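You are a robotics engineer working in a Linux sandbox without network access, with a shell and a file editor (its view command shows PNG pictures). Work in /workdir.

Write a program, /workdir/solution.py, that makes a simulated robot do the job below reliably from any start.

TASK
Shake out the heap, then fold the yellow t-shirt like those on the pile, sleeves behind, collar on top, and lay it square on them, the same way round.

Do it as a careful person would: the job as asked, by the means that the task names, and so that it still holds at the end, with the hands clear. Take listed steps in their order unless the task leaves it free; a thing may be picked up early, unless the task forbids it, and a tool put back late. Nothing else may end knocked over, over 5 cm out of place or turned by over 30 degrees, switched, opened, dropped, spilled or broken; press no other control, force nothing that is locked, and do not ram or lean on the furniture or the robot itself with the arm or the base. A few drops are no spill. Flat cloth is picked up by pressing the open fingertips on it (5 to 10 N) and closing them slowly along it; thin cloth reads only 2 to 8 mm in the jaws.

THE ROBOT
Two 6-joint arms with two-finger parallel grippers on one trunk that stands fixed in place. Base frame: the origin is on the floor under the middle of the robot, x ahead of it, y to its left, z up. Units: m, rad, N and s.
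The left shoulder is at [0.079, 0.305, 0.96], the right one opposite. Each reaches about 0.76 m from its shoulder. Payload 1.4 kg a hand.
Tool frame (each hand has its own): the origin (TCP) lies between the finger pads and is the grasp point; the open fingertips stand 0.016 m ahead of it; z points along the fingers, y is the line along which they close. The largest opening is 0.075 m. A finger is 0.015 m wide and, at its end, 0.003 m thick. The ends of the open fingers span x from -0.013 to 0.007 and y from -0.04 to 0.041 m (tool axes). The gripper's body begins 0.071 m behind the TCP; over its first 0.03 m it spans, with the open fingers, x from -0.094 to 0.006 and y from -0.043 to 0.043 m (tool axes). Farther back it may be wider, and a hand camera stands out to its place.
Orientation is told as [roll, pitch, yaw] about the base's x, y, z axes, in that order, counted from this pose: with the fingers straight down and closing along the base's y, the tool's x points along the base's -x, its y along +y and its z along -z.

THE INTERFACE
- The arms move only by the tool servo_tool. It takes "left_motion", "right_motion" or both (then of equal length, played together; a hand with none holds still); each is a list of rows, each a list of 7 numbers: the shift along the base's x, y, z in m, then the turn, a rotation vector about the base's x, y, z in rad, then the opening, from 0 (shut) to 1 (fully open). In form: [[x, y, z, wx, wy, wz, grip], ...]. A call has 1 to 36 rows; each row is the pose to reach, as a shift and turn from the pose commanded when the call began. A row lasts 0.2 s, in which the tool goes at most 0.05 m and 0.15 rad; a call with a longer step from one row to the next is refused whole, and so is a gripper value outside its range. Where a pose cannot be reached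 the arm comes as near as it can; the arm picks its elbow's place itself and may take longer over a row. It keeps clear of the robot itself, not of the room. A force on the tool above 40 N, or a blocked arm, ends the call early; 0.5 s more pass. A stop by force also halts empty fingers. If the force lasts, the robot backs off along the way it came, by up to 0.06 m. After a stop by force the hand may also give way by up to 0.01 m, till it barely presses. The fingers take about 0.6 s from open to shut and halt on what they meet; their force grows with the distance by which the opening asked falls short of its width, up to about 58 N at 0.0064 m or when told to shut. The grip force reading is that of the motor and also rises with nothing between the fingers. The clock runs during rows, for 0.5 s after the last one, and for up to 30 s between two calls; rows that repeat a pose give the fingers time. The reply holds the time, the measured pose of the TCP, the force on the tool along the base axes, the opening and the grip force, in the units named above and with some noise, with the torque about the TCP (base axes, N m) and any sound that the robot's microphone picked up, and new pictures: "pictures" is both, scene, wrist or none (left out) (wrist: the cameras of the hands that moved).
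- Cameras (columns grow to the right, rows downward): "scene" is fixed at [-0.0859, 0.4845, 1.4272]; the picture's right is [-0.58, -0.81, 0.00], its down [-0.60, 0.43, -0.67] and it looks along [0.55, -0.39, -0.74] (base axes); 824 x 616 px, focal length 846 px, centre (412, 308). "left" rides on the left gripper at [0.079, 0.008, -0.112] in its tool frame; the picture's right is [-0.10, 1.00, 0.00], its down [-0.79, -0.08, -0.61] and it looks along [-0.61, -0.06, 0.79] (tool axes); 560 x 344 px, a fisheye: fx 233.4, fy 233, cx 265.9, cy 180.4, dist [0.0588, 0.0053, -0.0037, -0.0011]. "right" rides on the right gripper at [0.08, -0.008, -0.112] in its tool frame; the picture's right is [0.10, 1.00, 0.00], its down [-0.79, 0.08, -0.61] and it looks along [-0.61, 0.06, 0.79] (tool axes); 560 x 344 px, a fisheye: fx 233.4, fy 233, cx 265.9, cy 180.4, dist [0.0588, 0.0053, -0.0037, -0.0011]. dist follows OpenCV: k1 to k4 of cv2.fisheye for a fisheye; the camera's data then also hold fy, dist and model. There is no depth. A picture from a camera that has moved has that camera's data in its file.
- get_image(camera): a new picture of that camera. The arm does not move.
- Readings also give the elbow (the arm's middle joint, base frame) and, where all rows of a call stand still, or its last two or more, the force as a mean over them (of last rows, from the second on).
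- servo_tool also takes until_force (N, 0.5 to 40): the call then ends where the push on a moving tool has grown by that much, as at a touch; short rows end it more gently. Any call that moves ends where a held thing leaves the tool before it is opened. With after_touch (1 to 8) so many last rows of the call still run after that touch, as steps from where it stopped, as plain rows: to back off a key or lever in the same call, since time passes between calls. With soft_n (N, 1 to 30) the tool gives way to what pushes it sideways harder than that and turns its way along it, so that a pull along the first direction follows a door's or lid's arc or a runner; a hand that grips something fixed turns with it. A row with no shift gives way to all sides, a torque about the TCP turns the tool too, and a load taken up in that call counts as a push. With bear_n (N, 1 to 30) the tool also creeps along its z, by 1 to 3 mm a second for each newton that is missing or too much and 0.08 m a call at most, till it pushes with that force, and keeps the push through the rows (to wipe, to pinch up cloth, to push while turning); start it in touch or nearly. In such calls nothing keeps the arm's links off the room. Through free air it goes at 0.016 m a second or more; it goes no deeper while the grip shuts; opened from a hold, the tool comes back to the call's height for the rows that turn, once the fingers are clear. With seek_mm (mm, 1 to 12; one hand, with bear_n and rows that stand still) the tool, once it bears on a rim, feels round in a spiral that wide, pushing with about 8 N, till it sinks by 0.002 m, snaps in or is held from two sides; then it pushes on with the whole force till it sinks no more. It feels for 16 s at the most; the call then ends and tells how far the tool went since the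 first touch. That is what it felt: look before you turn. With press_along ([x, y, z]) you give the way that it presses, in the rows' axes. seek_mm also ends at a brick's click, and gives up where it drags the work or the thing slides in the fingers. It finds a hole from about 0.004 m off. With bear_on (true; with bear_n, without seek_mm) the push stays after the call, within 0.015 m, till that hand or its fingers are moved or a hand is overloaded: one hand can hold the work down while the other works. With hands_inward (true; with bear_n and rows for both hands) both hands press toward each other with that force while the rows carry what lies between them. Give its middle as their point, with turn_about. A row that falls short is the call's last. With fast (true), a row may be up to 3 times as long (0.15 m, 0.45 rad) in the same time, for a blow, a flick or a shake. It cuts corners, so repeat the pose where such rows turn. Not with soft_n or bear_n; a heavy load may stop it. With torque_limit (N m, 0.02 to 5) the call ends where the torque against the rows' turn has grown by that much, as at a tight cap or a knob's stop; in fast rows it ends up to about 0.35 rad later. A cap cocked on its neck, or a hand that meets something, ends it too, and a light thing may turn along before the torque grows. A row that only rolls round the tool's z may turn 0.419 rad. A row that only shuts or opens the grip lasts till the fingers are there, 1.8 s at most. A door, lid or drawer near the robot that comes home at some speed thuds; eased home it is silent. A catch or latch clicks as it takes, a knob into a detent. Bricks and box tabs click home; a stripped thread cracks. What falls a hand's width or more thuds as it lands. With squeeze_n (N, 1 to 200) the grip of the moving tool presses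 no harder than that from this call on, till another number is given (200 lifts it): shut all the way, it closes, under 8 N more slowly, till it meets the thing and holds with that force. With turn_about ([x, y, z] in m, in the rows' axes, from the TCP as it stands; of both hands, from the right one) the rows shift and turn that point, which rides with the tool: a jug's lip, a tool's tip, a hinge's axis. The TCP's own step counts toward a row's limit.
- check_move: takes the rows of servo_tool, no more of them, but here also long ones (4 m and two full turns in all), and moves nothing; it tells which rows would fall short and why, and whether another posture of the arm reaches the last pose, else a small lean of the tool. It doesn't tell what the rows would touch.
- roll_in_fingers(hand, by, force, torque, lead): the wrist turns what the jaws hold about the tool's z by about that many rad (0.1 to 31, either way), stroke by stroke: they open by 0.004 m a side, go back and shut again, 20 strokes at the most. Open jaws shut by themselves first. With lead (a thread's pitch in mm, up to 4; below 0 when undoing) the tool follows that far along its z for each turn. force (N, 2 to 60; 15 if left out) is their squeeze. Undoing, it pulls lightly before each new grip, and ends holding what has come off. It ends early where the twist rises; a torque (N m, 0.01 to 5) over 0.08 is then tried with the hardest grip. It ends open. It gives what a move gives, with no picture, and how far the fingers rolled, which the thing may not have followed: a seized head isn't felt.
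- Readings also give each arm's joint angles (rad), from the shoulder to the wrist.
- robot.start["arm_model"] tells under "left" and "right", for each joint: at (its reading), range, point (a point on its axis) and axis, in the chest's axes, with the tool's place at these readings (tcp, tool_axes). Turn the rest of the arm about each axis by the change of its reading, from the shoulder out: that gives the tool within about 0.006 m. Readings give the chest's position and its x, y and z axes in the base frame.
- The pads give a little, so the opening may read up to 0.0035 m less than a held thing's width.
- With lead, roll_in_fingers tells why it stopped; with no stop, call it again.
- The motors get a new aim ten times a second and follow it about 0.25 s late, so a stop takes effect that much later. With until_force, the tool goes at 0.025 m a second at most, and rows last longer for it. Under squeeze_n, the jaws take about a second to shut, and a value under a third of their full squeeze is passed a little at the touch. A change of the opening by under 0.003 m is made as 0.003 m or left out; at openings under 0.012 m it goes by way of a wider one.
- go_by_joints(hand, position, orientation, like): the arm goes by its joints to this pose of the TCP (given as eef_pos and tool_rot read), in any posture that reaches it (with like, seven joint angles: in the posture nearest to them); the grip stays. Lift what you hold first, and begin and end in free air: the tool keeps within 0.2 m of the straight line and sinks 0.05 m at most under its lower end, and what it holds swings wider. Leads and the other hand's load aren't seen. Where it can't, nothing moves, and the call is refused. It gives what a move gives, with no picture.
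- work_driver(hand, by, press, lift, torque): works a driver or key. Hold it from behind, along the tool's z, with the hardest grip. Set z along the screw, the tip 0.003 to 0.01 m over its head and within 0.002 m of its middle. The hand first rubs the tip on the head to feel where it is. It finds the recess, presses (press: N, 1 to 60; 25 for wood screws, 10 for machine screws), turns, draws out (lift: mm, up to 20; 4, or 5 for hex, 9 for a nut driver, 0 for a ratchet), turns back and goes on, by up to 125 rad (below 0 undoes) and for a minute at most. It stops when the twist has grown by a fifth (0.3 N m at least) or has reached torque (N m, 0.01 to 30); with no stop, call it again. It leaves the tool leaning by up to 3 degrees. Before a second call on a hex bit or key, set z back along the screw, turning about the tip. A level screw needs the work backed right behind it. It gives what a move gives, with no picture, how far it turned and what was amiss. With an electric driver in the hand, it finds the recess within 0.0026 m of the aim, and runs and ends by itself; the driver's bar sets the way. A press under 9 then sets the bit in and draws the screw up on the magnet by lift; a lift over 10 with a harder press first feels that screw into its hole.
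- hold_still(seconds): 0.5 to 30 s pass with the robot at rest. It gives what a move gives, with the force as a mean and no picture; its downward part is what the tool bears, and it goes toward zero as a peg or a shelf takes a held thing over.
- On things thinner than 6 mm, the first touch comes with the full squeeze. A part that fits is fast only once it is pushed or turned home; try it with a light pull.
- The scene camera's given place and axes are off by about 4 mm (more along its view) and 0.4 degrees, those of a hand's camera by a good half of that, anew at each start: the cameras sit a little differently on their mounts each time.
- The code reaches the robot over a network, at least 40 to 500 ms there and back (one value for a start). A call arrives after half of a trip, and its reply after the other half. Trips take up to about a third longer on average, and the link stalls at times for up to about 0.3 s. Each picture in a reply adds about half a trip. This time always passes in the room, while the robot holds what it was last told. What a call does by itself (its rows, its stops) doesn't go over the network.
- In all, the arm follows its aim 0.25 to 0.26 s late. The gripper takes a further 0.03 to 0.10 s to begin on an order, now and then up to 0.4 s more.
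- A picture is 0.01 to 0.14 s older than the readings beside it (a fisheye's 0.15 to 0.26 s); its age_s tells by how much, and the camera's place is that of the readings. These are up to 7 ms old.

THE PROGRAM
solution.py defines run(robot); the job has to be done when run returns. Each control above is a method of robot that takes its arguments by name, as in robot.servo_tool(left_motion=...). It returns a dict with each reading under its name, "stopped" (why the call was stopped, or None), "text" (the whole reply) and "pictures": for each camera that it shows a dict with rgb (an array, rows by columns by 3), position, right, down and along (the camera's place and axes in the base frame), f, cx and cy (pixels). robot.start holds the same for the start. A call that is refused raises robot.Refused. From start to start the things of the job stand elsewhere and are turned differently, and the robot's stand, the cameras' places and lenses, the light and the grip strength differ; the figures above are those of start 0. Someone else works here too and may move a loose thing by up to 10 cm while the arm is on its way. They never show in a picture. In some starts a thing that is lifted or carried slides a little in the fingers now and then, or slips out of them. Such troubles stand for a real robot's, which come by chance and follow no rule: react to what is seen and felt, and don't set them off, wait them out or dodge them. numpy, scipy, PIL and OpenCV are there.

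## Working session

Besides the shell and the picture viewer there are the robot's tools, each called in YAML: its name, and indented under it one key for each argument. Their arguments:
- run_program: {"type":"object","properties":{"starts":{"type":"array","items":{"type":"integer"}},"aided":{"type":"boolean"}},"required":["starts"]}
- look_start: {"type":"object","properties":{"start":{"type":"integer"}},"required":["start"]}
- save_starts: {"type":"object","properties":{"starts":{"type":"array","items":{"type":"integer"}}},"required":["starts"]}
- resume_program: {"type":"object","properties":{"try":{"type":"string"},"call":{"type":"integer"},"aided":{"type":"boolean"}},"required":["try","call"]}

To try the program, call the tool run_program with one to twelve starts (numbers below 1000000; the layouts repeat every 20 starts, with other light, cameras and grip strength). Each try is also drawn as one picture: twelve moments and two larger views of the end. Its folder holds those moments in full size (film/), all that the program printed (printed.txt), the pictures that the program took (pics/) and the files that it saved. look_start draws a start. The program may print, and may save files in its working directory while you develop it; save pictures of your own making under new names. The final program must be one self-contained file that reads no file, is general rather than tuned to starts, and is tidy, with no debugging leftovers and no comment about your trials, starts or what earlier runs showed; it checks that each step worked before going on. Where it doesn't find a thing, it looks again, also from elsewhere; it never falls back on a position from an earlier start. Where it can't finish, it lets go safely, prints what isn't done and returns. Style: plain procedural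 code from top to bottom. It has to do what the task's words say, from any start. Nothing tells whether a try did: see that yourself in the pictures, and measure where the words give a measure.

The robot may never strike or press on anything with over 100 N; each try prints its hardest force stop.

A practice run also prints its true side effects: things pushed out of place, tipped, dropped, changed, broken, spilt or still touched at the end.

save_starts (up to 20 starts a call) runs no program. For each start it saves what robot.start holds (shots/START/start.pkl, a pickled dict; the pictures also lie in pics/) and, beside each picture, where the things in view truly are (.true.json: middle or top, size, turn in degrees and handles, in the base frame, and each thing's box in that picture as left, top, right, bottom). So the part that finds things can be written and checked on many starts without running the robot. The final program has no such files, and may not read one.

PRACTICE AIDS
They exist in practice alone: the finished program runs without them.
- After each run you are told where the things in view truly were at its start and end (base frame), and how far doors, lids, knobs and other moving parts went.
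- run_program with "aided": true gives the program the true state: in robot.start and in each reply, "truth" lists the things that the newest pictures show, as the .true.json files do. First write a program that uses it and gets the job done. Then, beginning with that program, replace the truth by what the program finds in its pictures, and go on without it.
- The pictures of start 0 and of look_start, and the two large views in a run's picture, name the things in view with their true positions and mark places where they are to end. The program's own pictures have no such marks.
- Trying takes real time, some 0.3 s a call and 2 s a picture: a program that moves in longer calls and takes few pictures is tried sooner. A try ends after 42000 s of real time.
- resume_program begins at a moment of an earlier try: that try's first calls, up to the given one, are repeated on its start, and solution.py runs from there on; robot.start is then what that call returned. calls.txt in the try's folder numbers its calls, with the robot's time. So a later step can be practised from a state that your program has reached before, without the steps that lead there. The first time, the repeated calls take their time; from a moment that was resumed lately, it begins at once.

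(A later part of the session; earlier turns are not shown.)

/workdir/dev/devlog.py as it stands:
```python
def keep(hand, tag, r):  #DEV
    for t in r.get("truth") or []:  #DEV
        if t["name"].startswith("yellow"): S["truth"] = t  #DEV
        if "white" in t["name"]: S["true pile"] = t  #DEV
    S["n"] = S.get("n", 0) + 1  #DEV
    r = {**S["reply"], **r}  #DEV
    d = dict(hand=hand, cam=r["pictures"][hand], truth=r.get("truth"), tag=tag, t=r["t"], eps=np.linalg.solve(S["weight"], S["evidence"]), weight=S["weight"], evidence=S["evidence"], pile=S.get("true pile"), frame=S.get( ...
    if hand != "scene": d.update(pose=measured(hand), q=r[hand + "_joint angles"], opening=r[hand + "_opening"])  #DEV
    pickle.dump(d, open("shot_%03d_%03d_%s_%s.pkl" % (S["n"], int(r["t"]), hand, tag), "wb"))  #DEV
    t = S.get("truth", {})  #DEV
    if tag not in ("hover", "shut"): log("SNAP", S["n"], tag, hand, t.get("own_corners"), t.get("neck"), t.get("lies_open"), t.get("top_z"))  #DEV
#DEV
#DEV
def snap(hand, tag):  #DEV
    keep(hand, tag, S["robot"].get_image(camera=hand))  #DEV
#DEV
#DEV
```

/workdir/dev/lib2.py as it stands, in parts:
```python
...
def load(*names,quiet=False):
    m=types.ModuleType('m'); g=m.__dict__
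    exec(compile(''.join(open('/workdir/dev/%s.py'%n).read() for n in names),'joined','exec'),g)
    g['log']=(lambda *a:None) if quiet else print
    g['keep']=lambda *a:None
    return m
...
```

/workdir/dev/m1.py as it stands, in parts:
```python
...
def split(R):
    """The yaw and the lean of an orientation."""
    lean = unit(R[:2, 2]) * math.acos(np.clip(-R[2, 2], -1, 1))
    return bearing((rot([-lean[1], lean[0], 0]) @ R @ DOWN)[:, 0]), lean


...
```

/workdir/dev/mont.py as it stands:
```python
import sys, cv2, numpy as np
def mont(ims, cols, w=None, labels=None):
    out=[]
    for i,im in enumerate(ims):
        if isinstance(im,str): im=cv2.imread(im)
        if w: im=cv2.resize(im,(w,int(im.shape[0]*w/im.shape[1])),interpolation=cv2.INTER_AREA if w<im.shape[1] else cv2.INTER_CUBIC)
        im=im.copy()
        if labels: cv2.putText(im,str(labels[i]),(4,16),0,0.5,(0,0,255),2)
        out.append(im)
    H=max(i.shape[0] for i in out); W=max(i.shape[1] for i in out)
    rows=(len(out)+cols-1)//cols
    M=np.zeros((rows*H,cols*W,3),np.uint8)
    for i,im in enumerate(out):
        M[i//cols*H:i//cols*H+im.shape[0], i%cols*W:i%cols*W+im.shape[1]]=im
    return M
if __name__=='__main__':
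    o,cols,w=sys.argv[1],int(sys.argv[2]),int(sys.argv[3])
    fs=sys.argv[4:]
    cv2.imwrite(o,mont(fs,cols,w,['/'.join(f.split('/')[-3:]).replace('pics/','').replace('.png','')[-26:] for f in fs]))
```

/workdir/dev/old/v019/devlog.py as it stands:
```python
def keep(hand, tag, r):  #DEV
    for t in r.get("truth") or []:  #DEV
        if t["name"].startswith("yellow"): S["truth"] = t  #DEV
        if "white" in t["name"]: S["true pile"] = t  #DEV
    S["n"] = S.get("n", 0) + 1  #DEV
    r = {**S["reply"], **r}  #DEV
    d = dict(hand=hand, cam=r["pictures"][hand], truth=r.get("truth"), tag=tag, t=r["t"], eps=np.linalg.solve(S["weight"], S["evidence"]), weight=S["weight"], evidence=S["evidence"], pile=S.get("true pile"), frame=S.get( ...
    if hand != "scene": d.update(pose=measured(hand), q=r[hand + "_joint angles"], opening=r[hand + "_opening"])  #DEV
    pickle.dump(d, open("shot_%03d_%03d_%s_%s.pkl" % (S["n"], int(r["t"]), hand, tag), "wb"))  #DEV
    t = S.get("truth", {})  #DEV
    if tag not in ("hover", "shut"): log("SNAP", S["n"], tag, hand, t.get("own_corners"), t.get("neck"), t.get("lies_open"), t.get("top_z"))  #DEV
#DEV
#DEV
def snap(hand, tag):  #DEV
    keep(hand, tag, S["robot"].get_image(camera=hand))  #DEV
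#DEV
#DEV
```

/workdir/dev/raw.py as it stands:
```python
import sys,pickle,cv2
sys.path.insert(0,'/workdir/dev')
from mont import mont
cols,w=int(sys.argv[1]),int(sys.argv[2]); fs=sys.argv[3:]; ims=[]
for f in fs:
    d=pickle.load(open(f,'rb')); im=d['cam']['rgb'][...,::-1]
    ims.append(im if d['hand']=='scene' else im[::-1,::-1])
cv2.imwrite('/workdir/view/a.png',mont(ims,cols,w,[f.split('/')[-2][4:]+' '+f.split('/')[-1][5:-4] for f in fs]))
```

View /workdir/view/a.png

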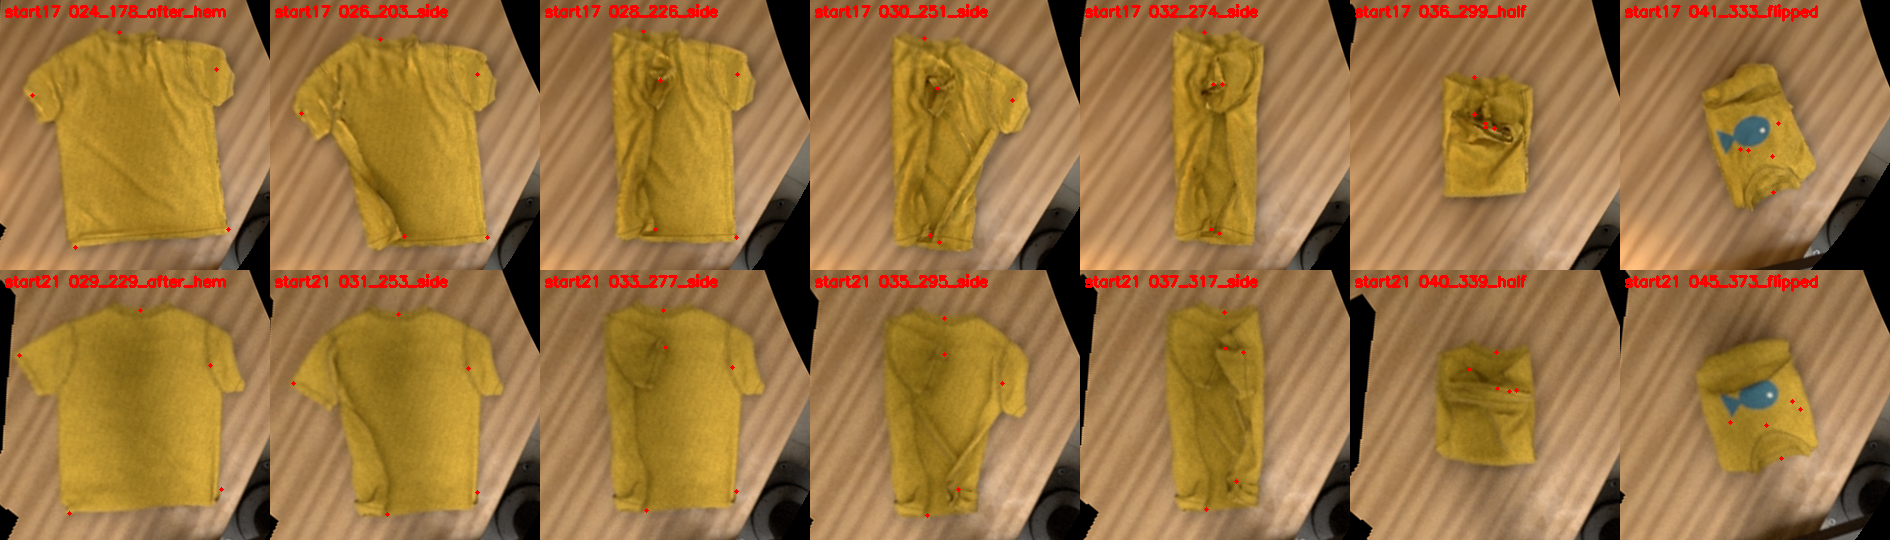

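```bash
cd /workdir/runs; python3 - <<'E'
import pickle,glob
for s in (17,21):
  for f in sorted(glob.glob(f'021_start{s}/shot_*')):
    if not any(k in f for k in ('pile','foot','towed','final','pat')): continue
    d=pickle.load(open(f,'rb'))
    print(f[9:],[(t['name'].split()[1],t['centre'],t.get('yaw'),t.get('tilt')) for t in d.get('truth') or [] if 'folded' in t['name']])
E
grep -A8 "TOW poses" 021_start{17,21}/log.txt | grep "t=" | cut -c1-220; python3 ../dev/raw.py 3 600 021_start17/shot_0{43,44,45}* 021_start21/shot_0{47,48,49}*
```

```text
17/shot_039_325_left_pile.pkl []
17/shot_040_328_left_pileclose.pkl [('white', [0.049, 0.563, 0.771], -23.0, 0), ('blue', [0.049, 0.574, 0.75], -26.0, 0)]
17/shot_043_357_left_foot.pkl [('blue', [0.049, 0.574, 0.75], -26.0, 0), ('white', [0.049, 0.563, 0.771], -23.0, 0)]
17/shot_044_361_left_towed.pkl [('white', [0.028, 0.492, 0.771], -16.0, 0), ('blue', [0.047, 0.57, 0.783], -25.0, 0)]
17/shot_045_367_left_final.pkl []
17/shot_046_372_left_pat.pkl [('white', [0.028, 0.492, 0.771], -16.0, 0), ('blue', [0.047, 0.57, 0.782], -25.0, 0)]
17/shot_047_377_left_pat.pkl [('blue', [0.047, 0.57, 0.779], -25.0, 0), ('white', [0.028, 0.492, 0.771], -16.0, 0)]
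17/shot_048_380_left_pat.pkl [('blue', [0.047, 0.57, 0.77], -25.0, 0), ('white', [0.028, 0.492, 0.771], -16.0, 0)]
17/shot_049_385_left_patted.pkl []
21/shot_043_364_left_pile.pkl []
21/shot_044_368_left_pileclose.pkl [('white', [0.046, 0.622, 0.771], -60.0, 0), ('blue', [0.053, 0.629, 0.75], -62.0, 0)]
21/shot_047_391_left_foot.pkl [('blue', [0.053, 0.629, 0.75], -62.0, 0), ('white', [0.046, 0.622, 0.771], -60.0, 0)]
21/shot_048_395_left_towed.pkl [('white', [-0.023, 0.565, 0.771], -49.0, 0), ('blue', [0.053, 0.629, 0.75], -62.0, 0)]
21/shot_049_401_left_final.pkl []
21/shot_050_406_left_pat.pkl [('white', [-0.023, 0.565, 0.771], -49.0, 0), ('blue', [0.053, 0.629, 0.75], -62.0, 0)]
21/shot_051_411_left_pat.pkl [('blue', [0.053, 0.629, 0.75], -62.0, 0), ('white', [-0.023, 0.565, 0.771], -49.0, 0)]
21/shot_052_414_left_pat.pkl [('blue', [0.053, 0.629, 0.75], -62.0, 0), ('white', [-0.023, 0.565, 0.771], -49.0, 0)]
21/shot_053_420_left_patted.pkl []
021_start17/log.txt-  t=356.4 (156s) left to [0.082 0.82  0.767] y1.7 [0.  0.3] err [0.005 0.008 0.005] [ 0.054 -0.02  -0.018] F [2.0, 5.1, 3.9] open 0.0069   
021_start17/log.txt-  t=357.2 (18s) left to [0.072 0.799 0.768] y1.9 [0.  0.2] err [0.006 0.013 0.004] [ 0.063 -0.025 -0.011] F [1.3, 9.0, 5.6] open 0.0069   
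021_start17/log.txt-  t=361.9 (88s) left to [-0.     0.481  0.834] y2.7 [0. 0.] err [-0.006 -0.011 -0.004] [-0.058 -0.037  0.004] F [-1.9, 4.4, -1.1] open 0.0066   
021_start17/log.txt-  t=364.1 (30s) left to [-0.009  0.468  0.938] y2.7 [0.  0.2] err [-0.001 -0.002 -0.001] [-0.004  0.007  0.005] F [1.5, 0.7, -2.5] open 0.0396   
021_start21/log.txt-  t=391.4 (201s) left to [0.177 0.798 0.769] y1.5 [0.  0.2] err [0.001 0.003 0.002] [ 0.016 -0.018 -0.011] F [0.9, 3.4, 0.6] open 0.0022   
021_start21/log.txt-  t=395.7 (68s) left to [-0.072  0.6    0.834] y2.1 [0. 0.] err [-0.001 -0.004  0.   ] [-0.01  -0.005  0.003] F [-1.4, 5.5, -1.6] open 0.0022   
021_start21/log.txt-  t=397.7 (22s) left to [-0.077  0.593  0.94 ] y2.1 [ 0. -0.] err [-0.     0.002 -0.003] [-0.004  0.002  0.009] F [2.4, -2.6, -1.9] open 0.04   
```

View /workdir/view/a.png

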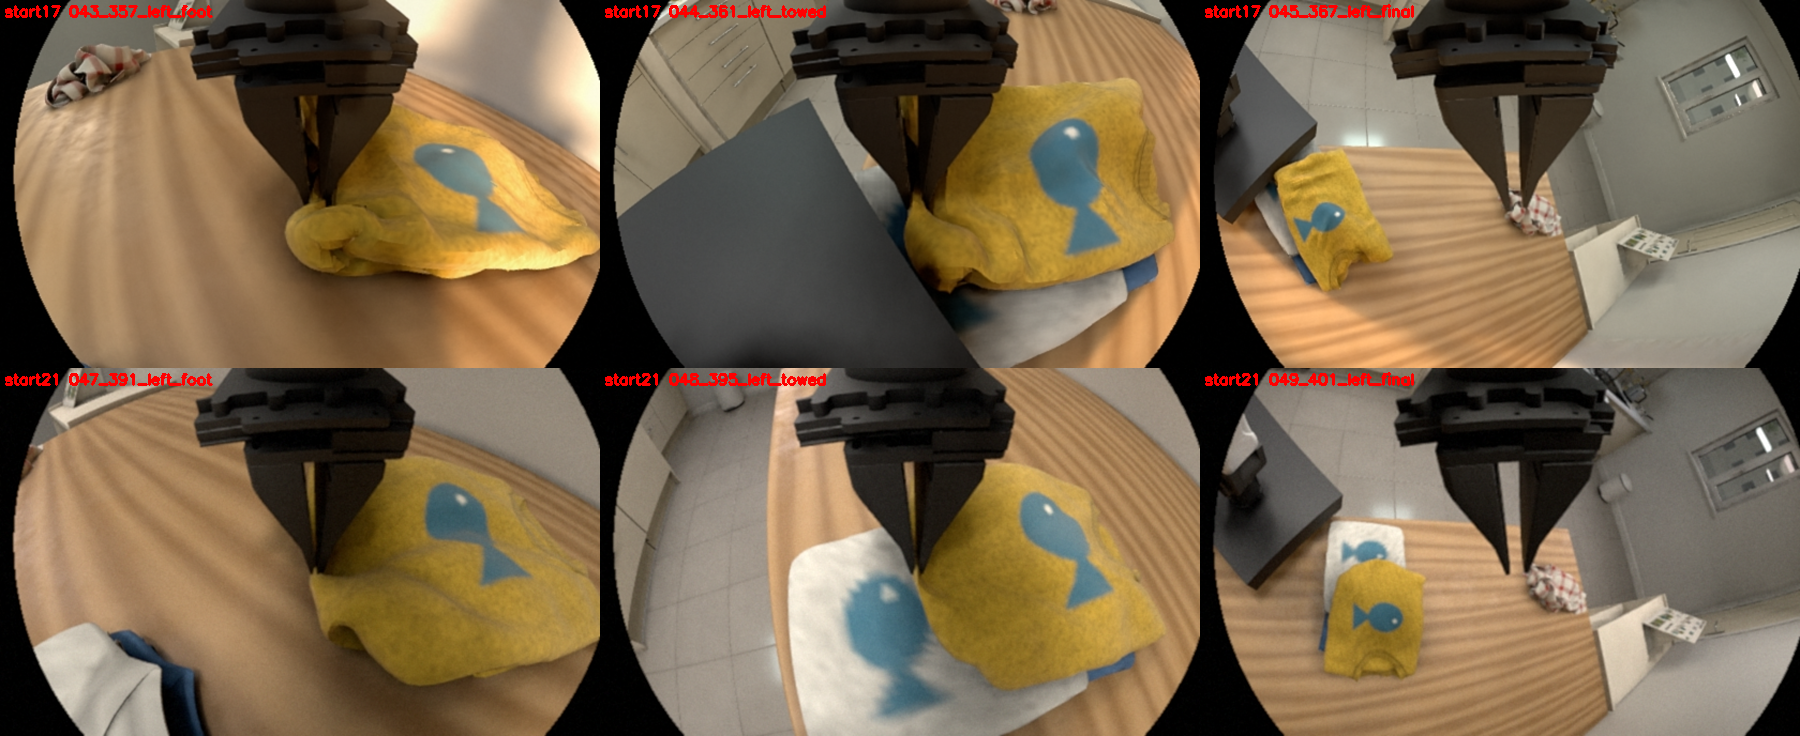

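```bash
cd /workdir/runs; ls -d 01[0-5]*; for d in 013_start10 014_start10 015_start10; do echo $d; head -2 $d/calls.txt; tail -2 $d/calls.txt; wc -l $d/calls.txt; ls -l --time-style=full-iso $d/log.txt $d/film.png $d/shot* | awk '{print $7,$9}' | sort | sed -n '1p;$p'; done; grep -n "t=31[0-9]\|t=33[0-9]" 021_start21/log.txt | cut -c1-120; awk '$2>310 && $2<345' 021_start21/calls.txt
```

```text
010_start0
010_start10
010_start11
010_start12
010_start13
010_start14
010_start16
010_start17
011_start10
012_start10
013_start10
014_start10
015_start10
013_start10
1 1.8 s servo_tool
2 4.7 s servo_tool
169 294.0 s servo_tool
170 294.1 s get_image
170 013_start10/calls.txt
00:00:00.000000000 013_start10/film.png
02:46:02.421062590 013_start10/shot_294_27_left_half.pkl
014_start10
1 1.8 s servo_tool
2 4.7 s servo_tool
193 342.1 s servo_tool
194 342.3 s get_image
194 014_start10/calls.txt
00:00:00.000000000 014_start10/film.png
03:13:39.469183682 014_start10/shot_342_12_left_pile.pkl
015_start10
1 1.8 s servo_tool
2 4.7 s servo_tool
197 346.8 s servo_tool
198 346.9 s get_image
198 015_start10/calls.txt
00:00:00.000000000 015_start10/film.png
03:30:15.956695197 015_start10/shot_346_03_left_pile.pkl
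252:  t=311.3 (17s) left to [0.566 0.212 0.776] y-0.3 [ 0.1 -0.6] err [ 0.003  0.003 -0.001] [ 0.007 -0.004  0.013] F [-
253:  t=313.5 (13s) left to [0.566 0.249 0.894] y-0.3 [ 0.3 -0.6] err [-0.     0.002 -0.002] [ 0.001  0.002 -0.013] F [1
254:  t=317.4 (4s) left to [0.407 0.204 1.251] y1.7 [ 0.8 -0.2] err [-0.001 -0.005  0.003] [-0.004 -0.007  0.001] F [2.7
255:  t=317.4 (4s) right to [ 0.38 -0.23  0.98] y0.3 [0. 0.] err [0. 0. 0.] [0.    0.005 0.002] F [-1.6, 0.2, -0.6] open
271:  t=331.6 (88s) left to [0.31  0.372 0.755] y1.2 [-0.  -0.3] err [-0.003 -0.006  0.006] [-0.043  0.009 -0.005] F [2.
272:  t=331.6 (88s) right to [0.264 0.251 0.766] y1.3 [0.2 0.5] err [0.001 0.006 0.007] [ 0.024 -0.015 -0.007] F [-2.5, 
273:  t=334.7 (52s) left to [0.54  0.288 0.783] y1.2 [-0.1 -0.2] err [-0.     0.001  0.004] [-0.016 -0.007 -0.008] F [-1
274:  t=334.7 (52s) right to [0.5   0.176 0.791] y1.3 [0.2 0.9] err [-0.003  0.001 -0.   ] [-0.004 -0.007 -0.009] F [4.4
275:  t=336.9 (38s) left to [0.552 0.295 0.901] y1.2 [ 0.1 -0.2] err [ 0.001  0.001 -0.004] [ 0.017  0.006 -0.003] F [-0
276:  t=336.9 (38s) right to [0.496 0.129 0.905] y1.3 [0.2 0.9] err [ 0.002 -0.003 -0.005] [-0.004  0.006  0.003] F [-1.
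277:  t=339.8 (7s) left to [0.407 0.204 1.251] y1.7 [ 0.8 -0.2] err [-0.001 -0.     0.002] [-0.014 -0.005 -0.006] F [1.3
278:  t=339.8 (7s) right to [ 0.38 -0.23  0.98] y0.3 [0. 0.] err [0.004 0.008 0.001] [ 0.007 -0.002  0.007] F [3.3, 0.9,
143 311.3 s servo_tool
144 313.5 s servo_tool
145 317.4 s servo_tool
146 317.5 s get_image
147 321.6 s servo_tool
148 321.7 s get_image
149 321.9 s get_image
150 323.8 s servo_tool
151 324.5 s servo_tool
152 325.3 s servo_tool
153 331.6 s servo_tool
154 334.7 s servo_tool
155 336.9 s servo_tool
156 339.8 s servo_tool
157 339.9 s get_image
158 343.3 s servo_tool
159 343.4 s get_image
160 343.6 s get_image
```

```bash
cd /workdir; ls; ls dev; wc -l dev/m*.py dev/devlog.py; cat dev/mk.sh; cat dev/m1.py
```

```text
__pycache__
dev
pics
runs
shots
solution.py
start0
view
act2.py
base.py
brief.sh
devlog.py
ed.py
fake.py
fake2.py
geo.py
lib.py
lib2.py
m1.py
m2.py
m3.py
m4.py
mk.sh
mont.py
motion.py
near.py
old
pack.py
pinches.py
raw.py
shapes.py
sol019.py
story.py
tops.py
tow.py
vision.py
x_pinch.py
x_probe.py
zoom.py
  349 dev/m1.py
  261 dev/m2.py
  177 dev/m3.py
  369 dev/m4.py
   19 dev/mont.py
  148 dev/motion.py
   17 dev/devlog.py
 1340 total
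#!/bin/bash
cd /workdir/dev; f=""; for n in m1 m2 devlog m3 m4 "$@"; do f="$f $n.py"; done; cat $f > ../solution.py
"""Shakes out the yellow t-shirt, folds it and lays it on the pile.

The shirt is lifted, shaken and laid out until it lies flat on its front. Both sides are folded
onto its back and the hem onto the shoulders. It is then turned over and drawn onto the pile.
"""
import itertools
import math
import pickle  #DEV
import time  #DEV

import cv2
import numpy as np
from scipy.ndimage import gaussian_filter1d, maximum_filter1d
from scipy.optimize import least_squares
from scipy.spatial.transform import Rotation
np.set_printoptions(precision=3, suppress=True, linewidth=200)  #DEV

# The robot
HANDS = ("left", "right")
BASE = {"left": np.array([0.06, 0.3, 0.96]), "right": np.array([0.06, -0.3, 0.96])}
LOW = np.array([-2.5, -1.5, 0.06, -1.51, -1.5, -2.03])
HIGH = np.array([2.5, 2.03, 3.03, 1.51, 1.5, 2.03])
UP = np.array([0.0, 0.0, 1.0])
DOWN = np.diag([-1.0, 1.0, -1.0])
TOOL = np.array([0.044, 0.0, 0.1663])
WIDEST = 0.075
BEAM = (np.array([-0.166, -0.435, 0.8]), np.array([0.166, 0.435, 0.86]))
SHELL = np.array([[x, side * y, z, radius] for side in (1, -1) for x, y, z, radius in (
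    (0.005, 0.02, 0.01, 0.002), (0.004, 0.03, -0.043, 0.005), (-0.039, 0.018, -0.034, 0.015), (0.091, 0, -0.119, 0.01),
    (-0.004, 0.035, -0.065, 0.01), (-0.076, 0.025, -0.067, 0.023), (-0.049, 0, -0.144, 0.026))])
TIPS = np.array([[0.007, 0, 0.016], [-0.013, 0, 0.016]])
HULL = np.array([[x, y, -0.071] for x in (-0.094, 0.006) for y in (-0.055, 0, 0.055)]
                + [[x, y, -0.035] for x in (-0.045, 0.007) for y in (-0.05, 0, 0.05)]
                + [[x, y, z] for x in (0.062, 0.1) for y in (-0.022, 0.022) for z in (-0.095, -0.13)])
FINGER = np.array([[0.008, -0.001, 0.018], [0.008, 0.005, 0.018], [-0.014, -0.001, 0.018], [-0.014, 0.005, 0.018],
                   [0.008, -0.001, -0.065], [0.008, 0.03, -0.045], [0.008, 0.03, -0.065], [-0.07, -0.001, -0.05],
                   [-0.07, 0.03, -0.05]])
PALM = np.array([[x, y, z] for x in (0.008, -0.02, -0.09) for y in (-0.046, 0.046) for z in (-0.06, -0.085)])
LOOKOUT = np.array([-0.12, -0.04, 1.02, 1.38, -0.07, -1.88])
LEANS = sorted(itertools.product(np.arange(-2, 2, 0.08), repeat=2), key=np.linalg.norm)[:1400]

# The table and the shirts
TABLE_Z = 0.74
WALL = (np.array([0.7071, -0.7071]), 0.575)
PILE_Z = 0.782
SHIRT_WIDTH, SHIRT_LENGTH = 0.31, 0.425
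FOLDED_WIDTH, FOLDED_LENGTH = 0.189, 0.229
PRINT_OFFSET = 0.035

# The map of the table as seen from above
CELL = 0.002
CORNER = np.array([-0.25, -0.25])
GRID = np.stack(np.meshgrid(np.arange(-0.25, 0.95, CELL), np.arange(-0.25, 1.1, CELL)), -1)

S = {}


class Trouble(Exception):
    """A step did not work."""


def log(*a):  #DEV
    with open("log.txt", "a") as f:  #DEV
        print(*a, file=f)  #DEV
#DEV
#DEV
# ---------------------------------------------------------------- geometry

def rot(v):
    return cv2.Rodrigues(np.asarray(v, float))[0]


def rotvec(R):
    return Rotation.from_matrix(R).as_rotvec()


def norm(v):
    return np.linalg.norm(v, axis=-1)


def unit(v):
    return np.asarray(v, float) / (norm(v) + 1e-12)


def wrap(a):
    return (a + np.pi) % (2 * np.pi) - np.pi


def at(xy, z):
    return np.array([xy[0], xy[1], z])


def heading(a):
    return np.stack([np.cos(a), np.sin(a)], -1)


def bearing(v):
    return math.atan2(v[1], v[0])


def left_of(v):
    return np.stack([-v[..., 1], v[..., 0]], -1)


def local(points, frame):
    """A frame is an origin and a direction; gives how far the points lie to its left and along it."""
    return (points - frame[0]) @ np.array([left_of(frame[1]), frame[1]]).T


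def world(points, frame):
    return frame[0] + np.asarray(points) @ np.array([left_of(frame[1]), frame[1]])


def off_pile(points, pile):
    """How far the points lie outside of the pile's edges."""
    return norm(np.maximum(np.abs(local(points, pile)) - [FOLDED_WIDTH / 2, FOLDED_LENGTH / 2], 0))


# ---------------------------------------------------------------- the arms

def forward(hand, q):
    out = at(heading(q[0]), 0)
    a = q[1] + q[2] + q[3]
    upper, fore, last, across = (math.sin(b) * out + math.cos(b) * UP
                                 for b in (q[1], q[1] + q[2] - 0.24, a, a + np.pi / 2))
    wrist = BASE[hand] + 0.02 * out + 0.264 * upper + 0.2522 * fore + 0.074 * last
    R = np.column_stack([across, np.cross(UP, out), last]) @ rot([-q[4], 0, 0]) @ rot([0, 0, q[5]])
    return wrist + R @ TOOL, R


def inverse(hand, p, R):
    """The joint angles for a pose, whatever their ranges."""
    w = p - R @ TOOL - BASE[hand]
    az = bearing(w)
    out, side = at(heading(az), 0), at(heading(az + np.pi / 2), 0)
    a = math.atan2(R[:, 2] @ out, R[2, 2])
    if a < -0.6:
        a += 2 * np.pi
    across = math.cos(a) * out - math.sin(a) * UP
    r, h = w @ out - 0.02 - 0.074 * math.sin(a), w[2] - 0.074 * math.cos(a)
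    c = min(1, max(-1, (r * r + h * h - 0.264 ** 2 - 0.2522 ** 2) / (2 * 0.264 * 0.2522)))
    bend = math.acos(c)
    first = math.atan2(r, h) - math.atan2(0.2522 * math.sin(bend), 0.264 + 0.2522 * c)
    return np.array([az, first, bend + 0.24, a - first - bend - 0.24, math.asin(min(1, max(-1, R[:, 2] @ side))),
                     math.atan2(-(across @ R[:, 1]), across @ R[:, 0])])


def azimuth(hand, p):
    return bearing(p[:2] - BASE[hand][:2])


def posed(yaw, lean):
    """The tool turned by yaw, its fingers leaning toward the level vector lean by its length."""
    return rot([lean[1], -lean[0], 0]) @ rot(yaw * UP) @ DOWN


def split(R):
    """The yaw and the lean of an orientation."""
    lean = unit(R[:2, 2]) * math.acos(np.clip(-R[2, 2], -1, 1))
    return bearing((rot([-lean[1], lean[0], 0]) @ R @ DOWN)[:, 0]), lean


def room(p, R):
    """How far the gripper stays from the beam, the shoulders and the wall."""
    x, y, z = balls = (p + SHELL[:, :3] @ R.T).T
    to_beam = norm(np.maximum(np.maximum(BEAM[0] - balls.T, balls.T - BEAM[1]), 0))
    to_shoulder = norm(np.column_stack([x, np.abs(y), np.maximum(z - 0.02, 0.96)]) - BASE["left"]) - 0.065
    return (np.min([to_beam, to_shoulder, WALL[1] - WALL[0] @ [x, y]], 0) - SHELL[:, 3]).min()


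def allowed(hand, p, R, floor=TABLE_Z, slack=0.0):
    """Whether the arm reaches the pose with the gripper clear of the table, the wall and the robot."""
    q = inverse(hand, p, R)
    return (q[2] > 0.55 + 14 * slack and np.all(q > LOW + slack) and np.all(q < HIGH - slack)
            and p[2] + (HULL @ R[2]).min() > floor + 0.012 and room(p, R) > 0.008 + 0.4 * slack)


def clearance(poses):
    """About how much room is left between the two arms."""
    parts = []
    for hand, (p, R) in poses.items():
        q = inverse(hand, p, R)
        elbow = BASE[hand] + at((0.02 + 0.264 * math.sin(q[1])) * heading(q[0]), 0.264 * math.cos(q[1]))
        joints = [BASE[hand], elbow, p - R @ TOOL, p + R @ [-0.044, 0, -0.09]]
        links = np.vstack([np.linspace(a, b, 10) for a, b in zip(joints, joints[1:])])
        parts.append((np.vstack([links, p + HULL @ R.T]), np.r_[[0.035] * len(links), [0] * len(HULL)]))
    (a, thick_a), (b, thick_b) = parts
    return (norm(a[:, None] - b) - thick_a[:, None] - thick_b).min()


def pose_at(hand, p, yaw, lean=(0, 0), slack=0.01):
    """A pose at p, or else just above it, with the yaw and the lean nearest to those wished."""
    az = azimuth(hand, p)
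    yaw = az + np.clip(wrap(yaw - az), -1.8, 1.8)
    for rise in np.arange(0, 0.1, 0.015):
        for extra in LEANS:
            R = posed(yaw, np.add(lean, extra))
            if allowed(hand, p + rise * UP, R, slack=slack):
                return p + rise * UP, R
    raise Trouble("a place is out of reach")


def turned_yaw(hand, p, turn):
    """The yaw at p for a hand that turns by so much on its way there, as far as its wrist allows."""
    here, R = measured(hand)
    roll = wrap(split(R)[0] - azimuth(hand, here)) + turn + azimuth(hand, here) - azimuth(hand, p)
    return azimuth(hand, p) + np.clip(roll, -1.8, 1.8)


def lifted(hand, pose, rise):
    return pose_at(hand, pose[0] + rise * UP, *split(pose[1]))


def stance(hand, spot, way, opening, z, lean=(0, 0), roll=0.0, dip=0.09):
    """The pose with one fingertip on the spot and the other one behind it, as nearly along way as can be.

    The finger behind dips a little lower, so that it scoops the cloth toward the other one.
    """
    best = None
    az = azimuth(hand, spot)
    for off, flip in itertools.product(np.arange(-1.4, 1.41, 0.1), (0, np.pi)):
        axis = heading(bearing(way) + off)
        yaw = az + wrap(bearing(axis) + np.pi / 2 + flip - az)
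        wish = heading(yaw) @ lean
        for tilt in sorted(np.arange(-0.8, 0.81, 0.05), key=lambda t: abs(t - wish)):
            cost = abs(off) + 0.6 * abs(tilt - wish) + 0.15 * abs(yaw - az - roll)
            if best and cost >= best[0]:
                break
            R = rot(dip * np.cross(at(axis, 0), UP)) @ posed(yaw, tilt * heading(yaw))
            tips = TIPS @ R.T
            lowest = np.average(tips, 0, np.exp(-(tips[:, 2] - tips[:, 2].min()) / 0.004))
            p = at(spot - opening / 2 * axis - lowest[:2], z - tips[:, 2].min())
            if (allowed(hand, p, R, slack=0.02) and allowed(hand, p + 0.04 * UP, R)
                    and allowed(hand, p + at(opening / 2 * axis, -0.015), R, floor=0, slack=0.01)):
                best = (cost, p, R, axis)
                break
    return best and best[1:]


def measured(hand):
    reply = S["reply"]
    return np.array(reply[hand + "_eef_pos"]), Rotation.from_euler("xyz", reply[hand + "_tool_rot"]).as_matrix() @ DOWN


def fingertips(hand):
    p, R = measured(hand)
    return p + 0.016 * R[:, 2]


def holds(hand):
    return S["grip"][hand] == 0 and 0.0012 < S["reply"][hand + "_opening"] < 0.035


def play(paths, rest=0, pressing=False, **options):
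    """paths: hand -> rows of place, orientation and grip. So many rows of rest follow.

    A move counts from where the hand stands, or from its last command if it is pressing on something.
    """
    count = max(map(len, paths.values())) + rest
    paths = {h: [(*S["origin"][h], None)] + rows + rows[-1:] * (count - len(rows)) for h, rows in paths.items()}
    for i in range(0, count, 36):
        motions, goals = {}, {h: rows[i:i + 37][-1] for h, rows in paths.items()}
        for h, rows in paths.items():
            p0, R0, _ = rows[i]
            motions[h + "_motion"] = [[*map(float, p - p0), *map(float, rotvec(R @ R0.T)), float(g)]
                                      for p, R, g in rows[i + 1:i + 37]]
        t0 = time.time()  #DEV
        try:
            S["reply"] = S["robot"].servo_tool(**motions, **options)
        except S["robot"].Refused as refusal:
            raise Trouble(f"a move was refused: {refusal}")
        for h, (p, R, g) in goals.items():  #DEV
            r, m = S["reply"], measured(h)  #DEV
            log("  t=%.1f (%.0fs)" % (r["t"], time.time() - t0), h, "to", p, "y%.1f" % split(R)[0], np.round(split(R)[1], 1), "err", m[0] - p, rotvec(m[1] @ R.T), "F", r[h + "_force"], "open", r[h + "_opening"], r["stopped"] or "", [v for k, v in r.items() if k.startswith(h + " hand")] or "", r.get("sound", ""))  #DEV
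        for h, (p, R, grip) in goals.items():
            S["grip"][h], S["origin"][h] = grip, measured(h)
        if S["reply"]["stopped"]:
            raise Trouble(f"a move was stopped: {S['reply']['stopped']}")
        if any(norm(measured(h)[0] - p) > 0.045 or norm(rotvec(measured(h)[1] @ R.T)) > 0.3 for h, (p, R, _) in goals.items()):
            raise Trouble("an arm fell short of its goal")
        if pressing:
            S["origin"].update({h: goal[:2] for h, goal in goals.items()})


def line(a, b, grip, step=0.04, least=1):
    turn = rotvec(b[1] @ a[1].T)
    n = max(least, math.ceil(norm(b[0] - a[0]) / step), math.ceil(norm(turn) / 0.13))
    return [(a[0] + (b[0] - a[0]) * k / n, rot(turn * k / n) @ a[1], grip) for k in range(1, n + 1)]


def into_rows(paths, grip, step):
    """Cuts finely drawn paths of equal length into the rows of a move."""
    costs = [[max(norm(b[0] - a[0]) / step, norm(rotvec(b[1] @ a[1].T)) / 0.14, 1e-6) for a, b in zip(path, path[1:])]
             for path in paths.values()]
    clock = np.concatenate([[0], np.cumsum(np.max(costs, 0))])
    marks = np.interp(np.linspace(0, clock[-1], math.ceil(clock[-1]) + 1)[1:], clock, np.arange(len(clock)))
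    rows = {h: [] for h in paths}
    for (h, path), mark in itertools.product(paths.items(), marks):
        i = min(int(mark), len(path) - 2)
        (p, R), (p1, R1) = path[i:i + 2]
        rows[h].append((p + (p1 - p) * (mark - i), rot(rotvec(R1 @ R.T) * (mark - i)) @ R, grip))
    return rows


def swing(hand, goal, grip):
    """Rows that take an empty hand to the goal by its joints."""
    start = S["origin"][hand]
    joints = np.linspace(inverse(hand, *start), inverse(hand, *goal), 25)[1:-1]
    return into_rows({hand: [start] + [forward(hand, q) for q in joints] + [goal]}, grip, 0.047)[hand]


def carry_path(hand, points, R_end, counts):
    """Poses through the points that lean outward as far as the arm needs."""
    p0, R0 = S["origin"][hand]
    (yaw0, lean0), (yaw1, lean1) = split(R0), split(R_end)
    yaw0 = azimuth(hand, p0) + wrap(yaw0 - azimuth(hand, p0))
    yaw1 = azimuth(hand, points[-1]) + wrap(yaw1 - azimuth(hand, points[-1]))
    legs = [np.linspace(a, b, n + 1)[1:] for a, b, n in zip([p0] + points, points, counts)]
    places = np.vstack([p0] + legs)
    outward = np.array([azimuth(hand, p) for p in places])
    yaws = np.clip(np.linspace(yaw0, yaw1, len(places)), outward - 1.9, outward + 1.9)
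    leans = np.linspace(lean0, lean1, len(places))
    needs = [0]
    for p, yaw, lean, out in zip(places[1:], yaws[1:], leans[1:], heading(outward[1:])):
        fitting = (e + 0.03 * (e > 0) for e in np.arange(0, 2.1, 0.04) if allowed(hand, p, posed(yaw, lean + e * out)))
        needs.append(next(fitting, needs[-1]))
    gone = np.concatenate([[0], np.cumsum(norm(np.diff(places, axis=0)))])
    path = [(p0, R0)]
    for p, yaw, lean, out, need, s in list(zip(places, yaws, leans, heading(outward), needs, gone))[1:]:
        early = min(np.max(needs - 3 * np.abs(gone - s)), 6 * s, 6 * (gone[-1] - s))
        R = posed(yaw, lean + max(early, need) * out)
        path.append((p, R if allowed(hand, p, R) else posed(yaw, lean + need * out)))
    return path


def move_held(rows, **options):
    play(rows, **options)
    if not all(map(holds, rows)):
        raise Trouble("the shirt slipped out of the fingers")


def carry(plans, step=0.047):
    """plans: hand -> (places on the way, last pose). The hands pass their places together."""
    points = {h: [*via, end[0]] for h, (via, end) in plans.items()}
    legs = np.max([norm(np.diff([S["origin"][h][0]] + points[h], axis=0)) for h in plans], 0)
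    counts = np.maximum(np.ceil(legs / 0.012).astype(int), 2)
    move_held(into_rows({h: carry_path(h, points[h], end[1], counts) for h, (_, end) in plans.items()}, 0, step))
```

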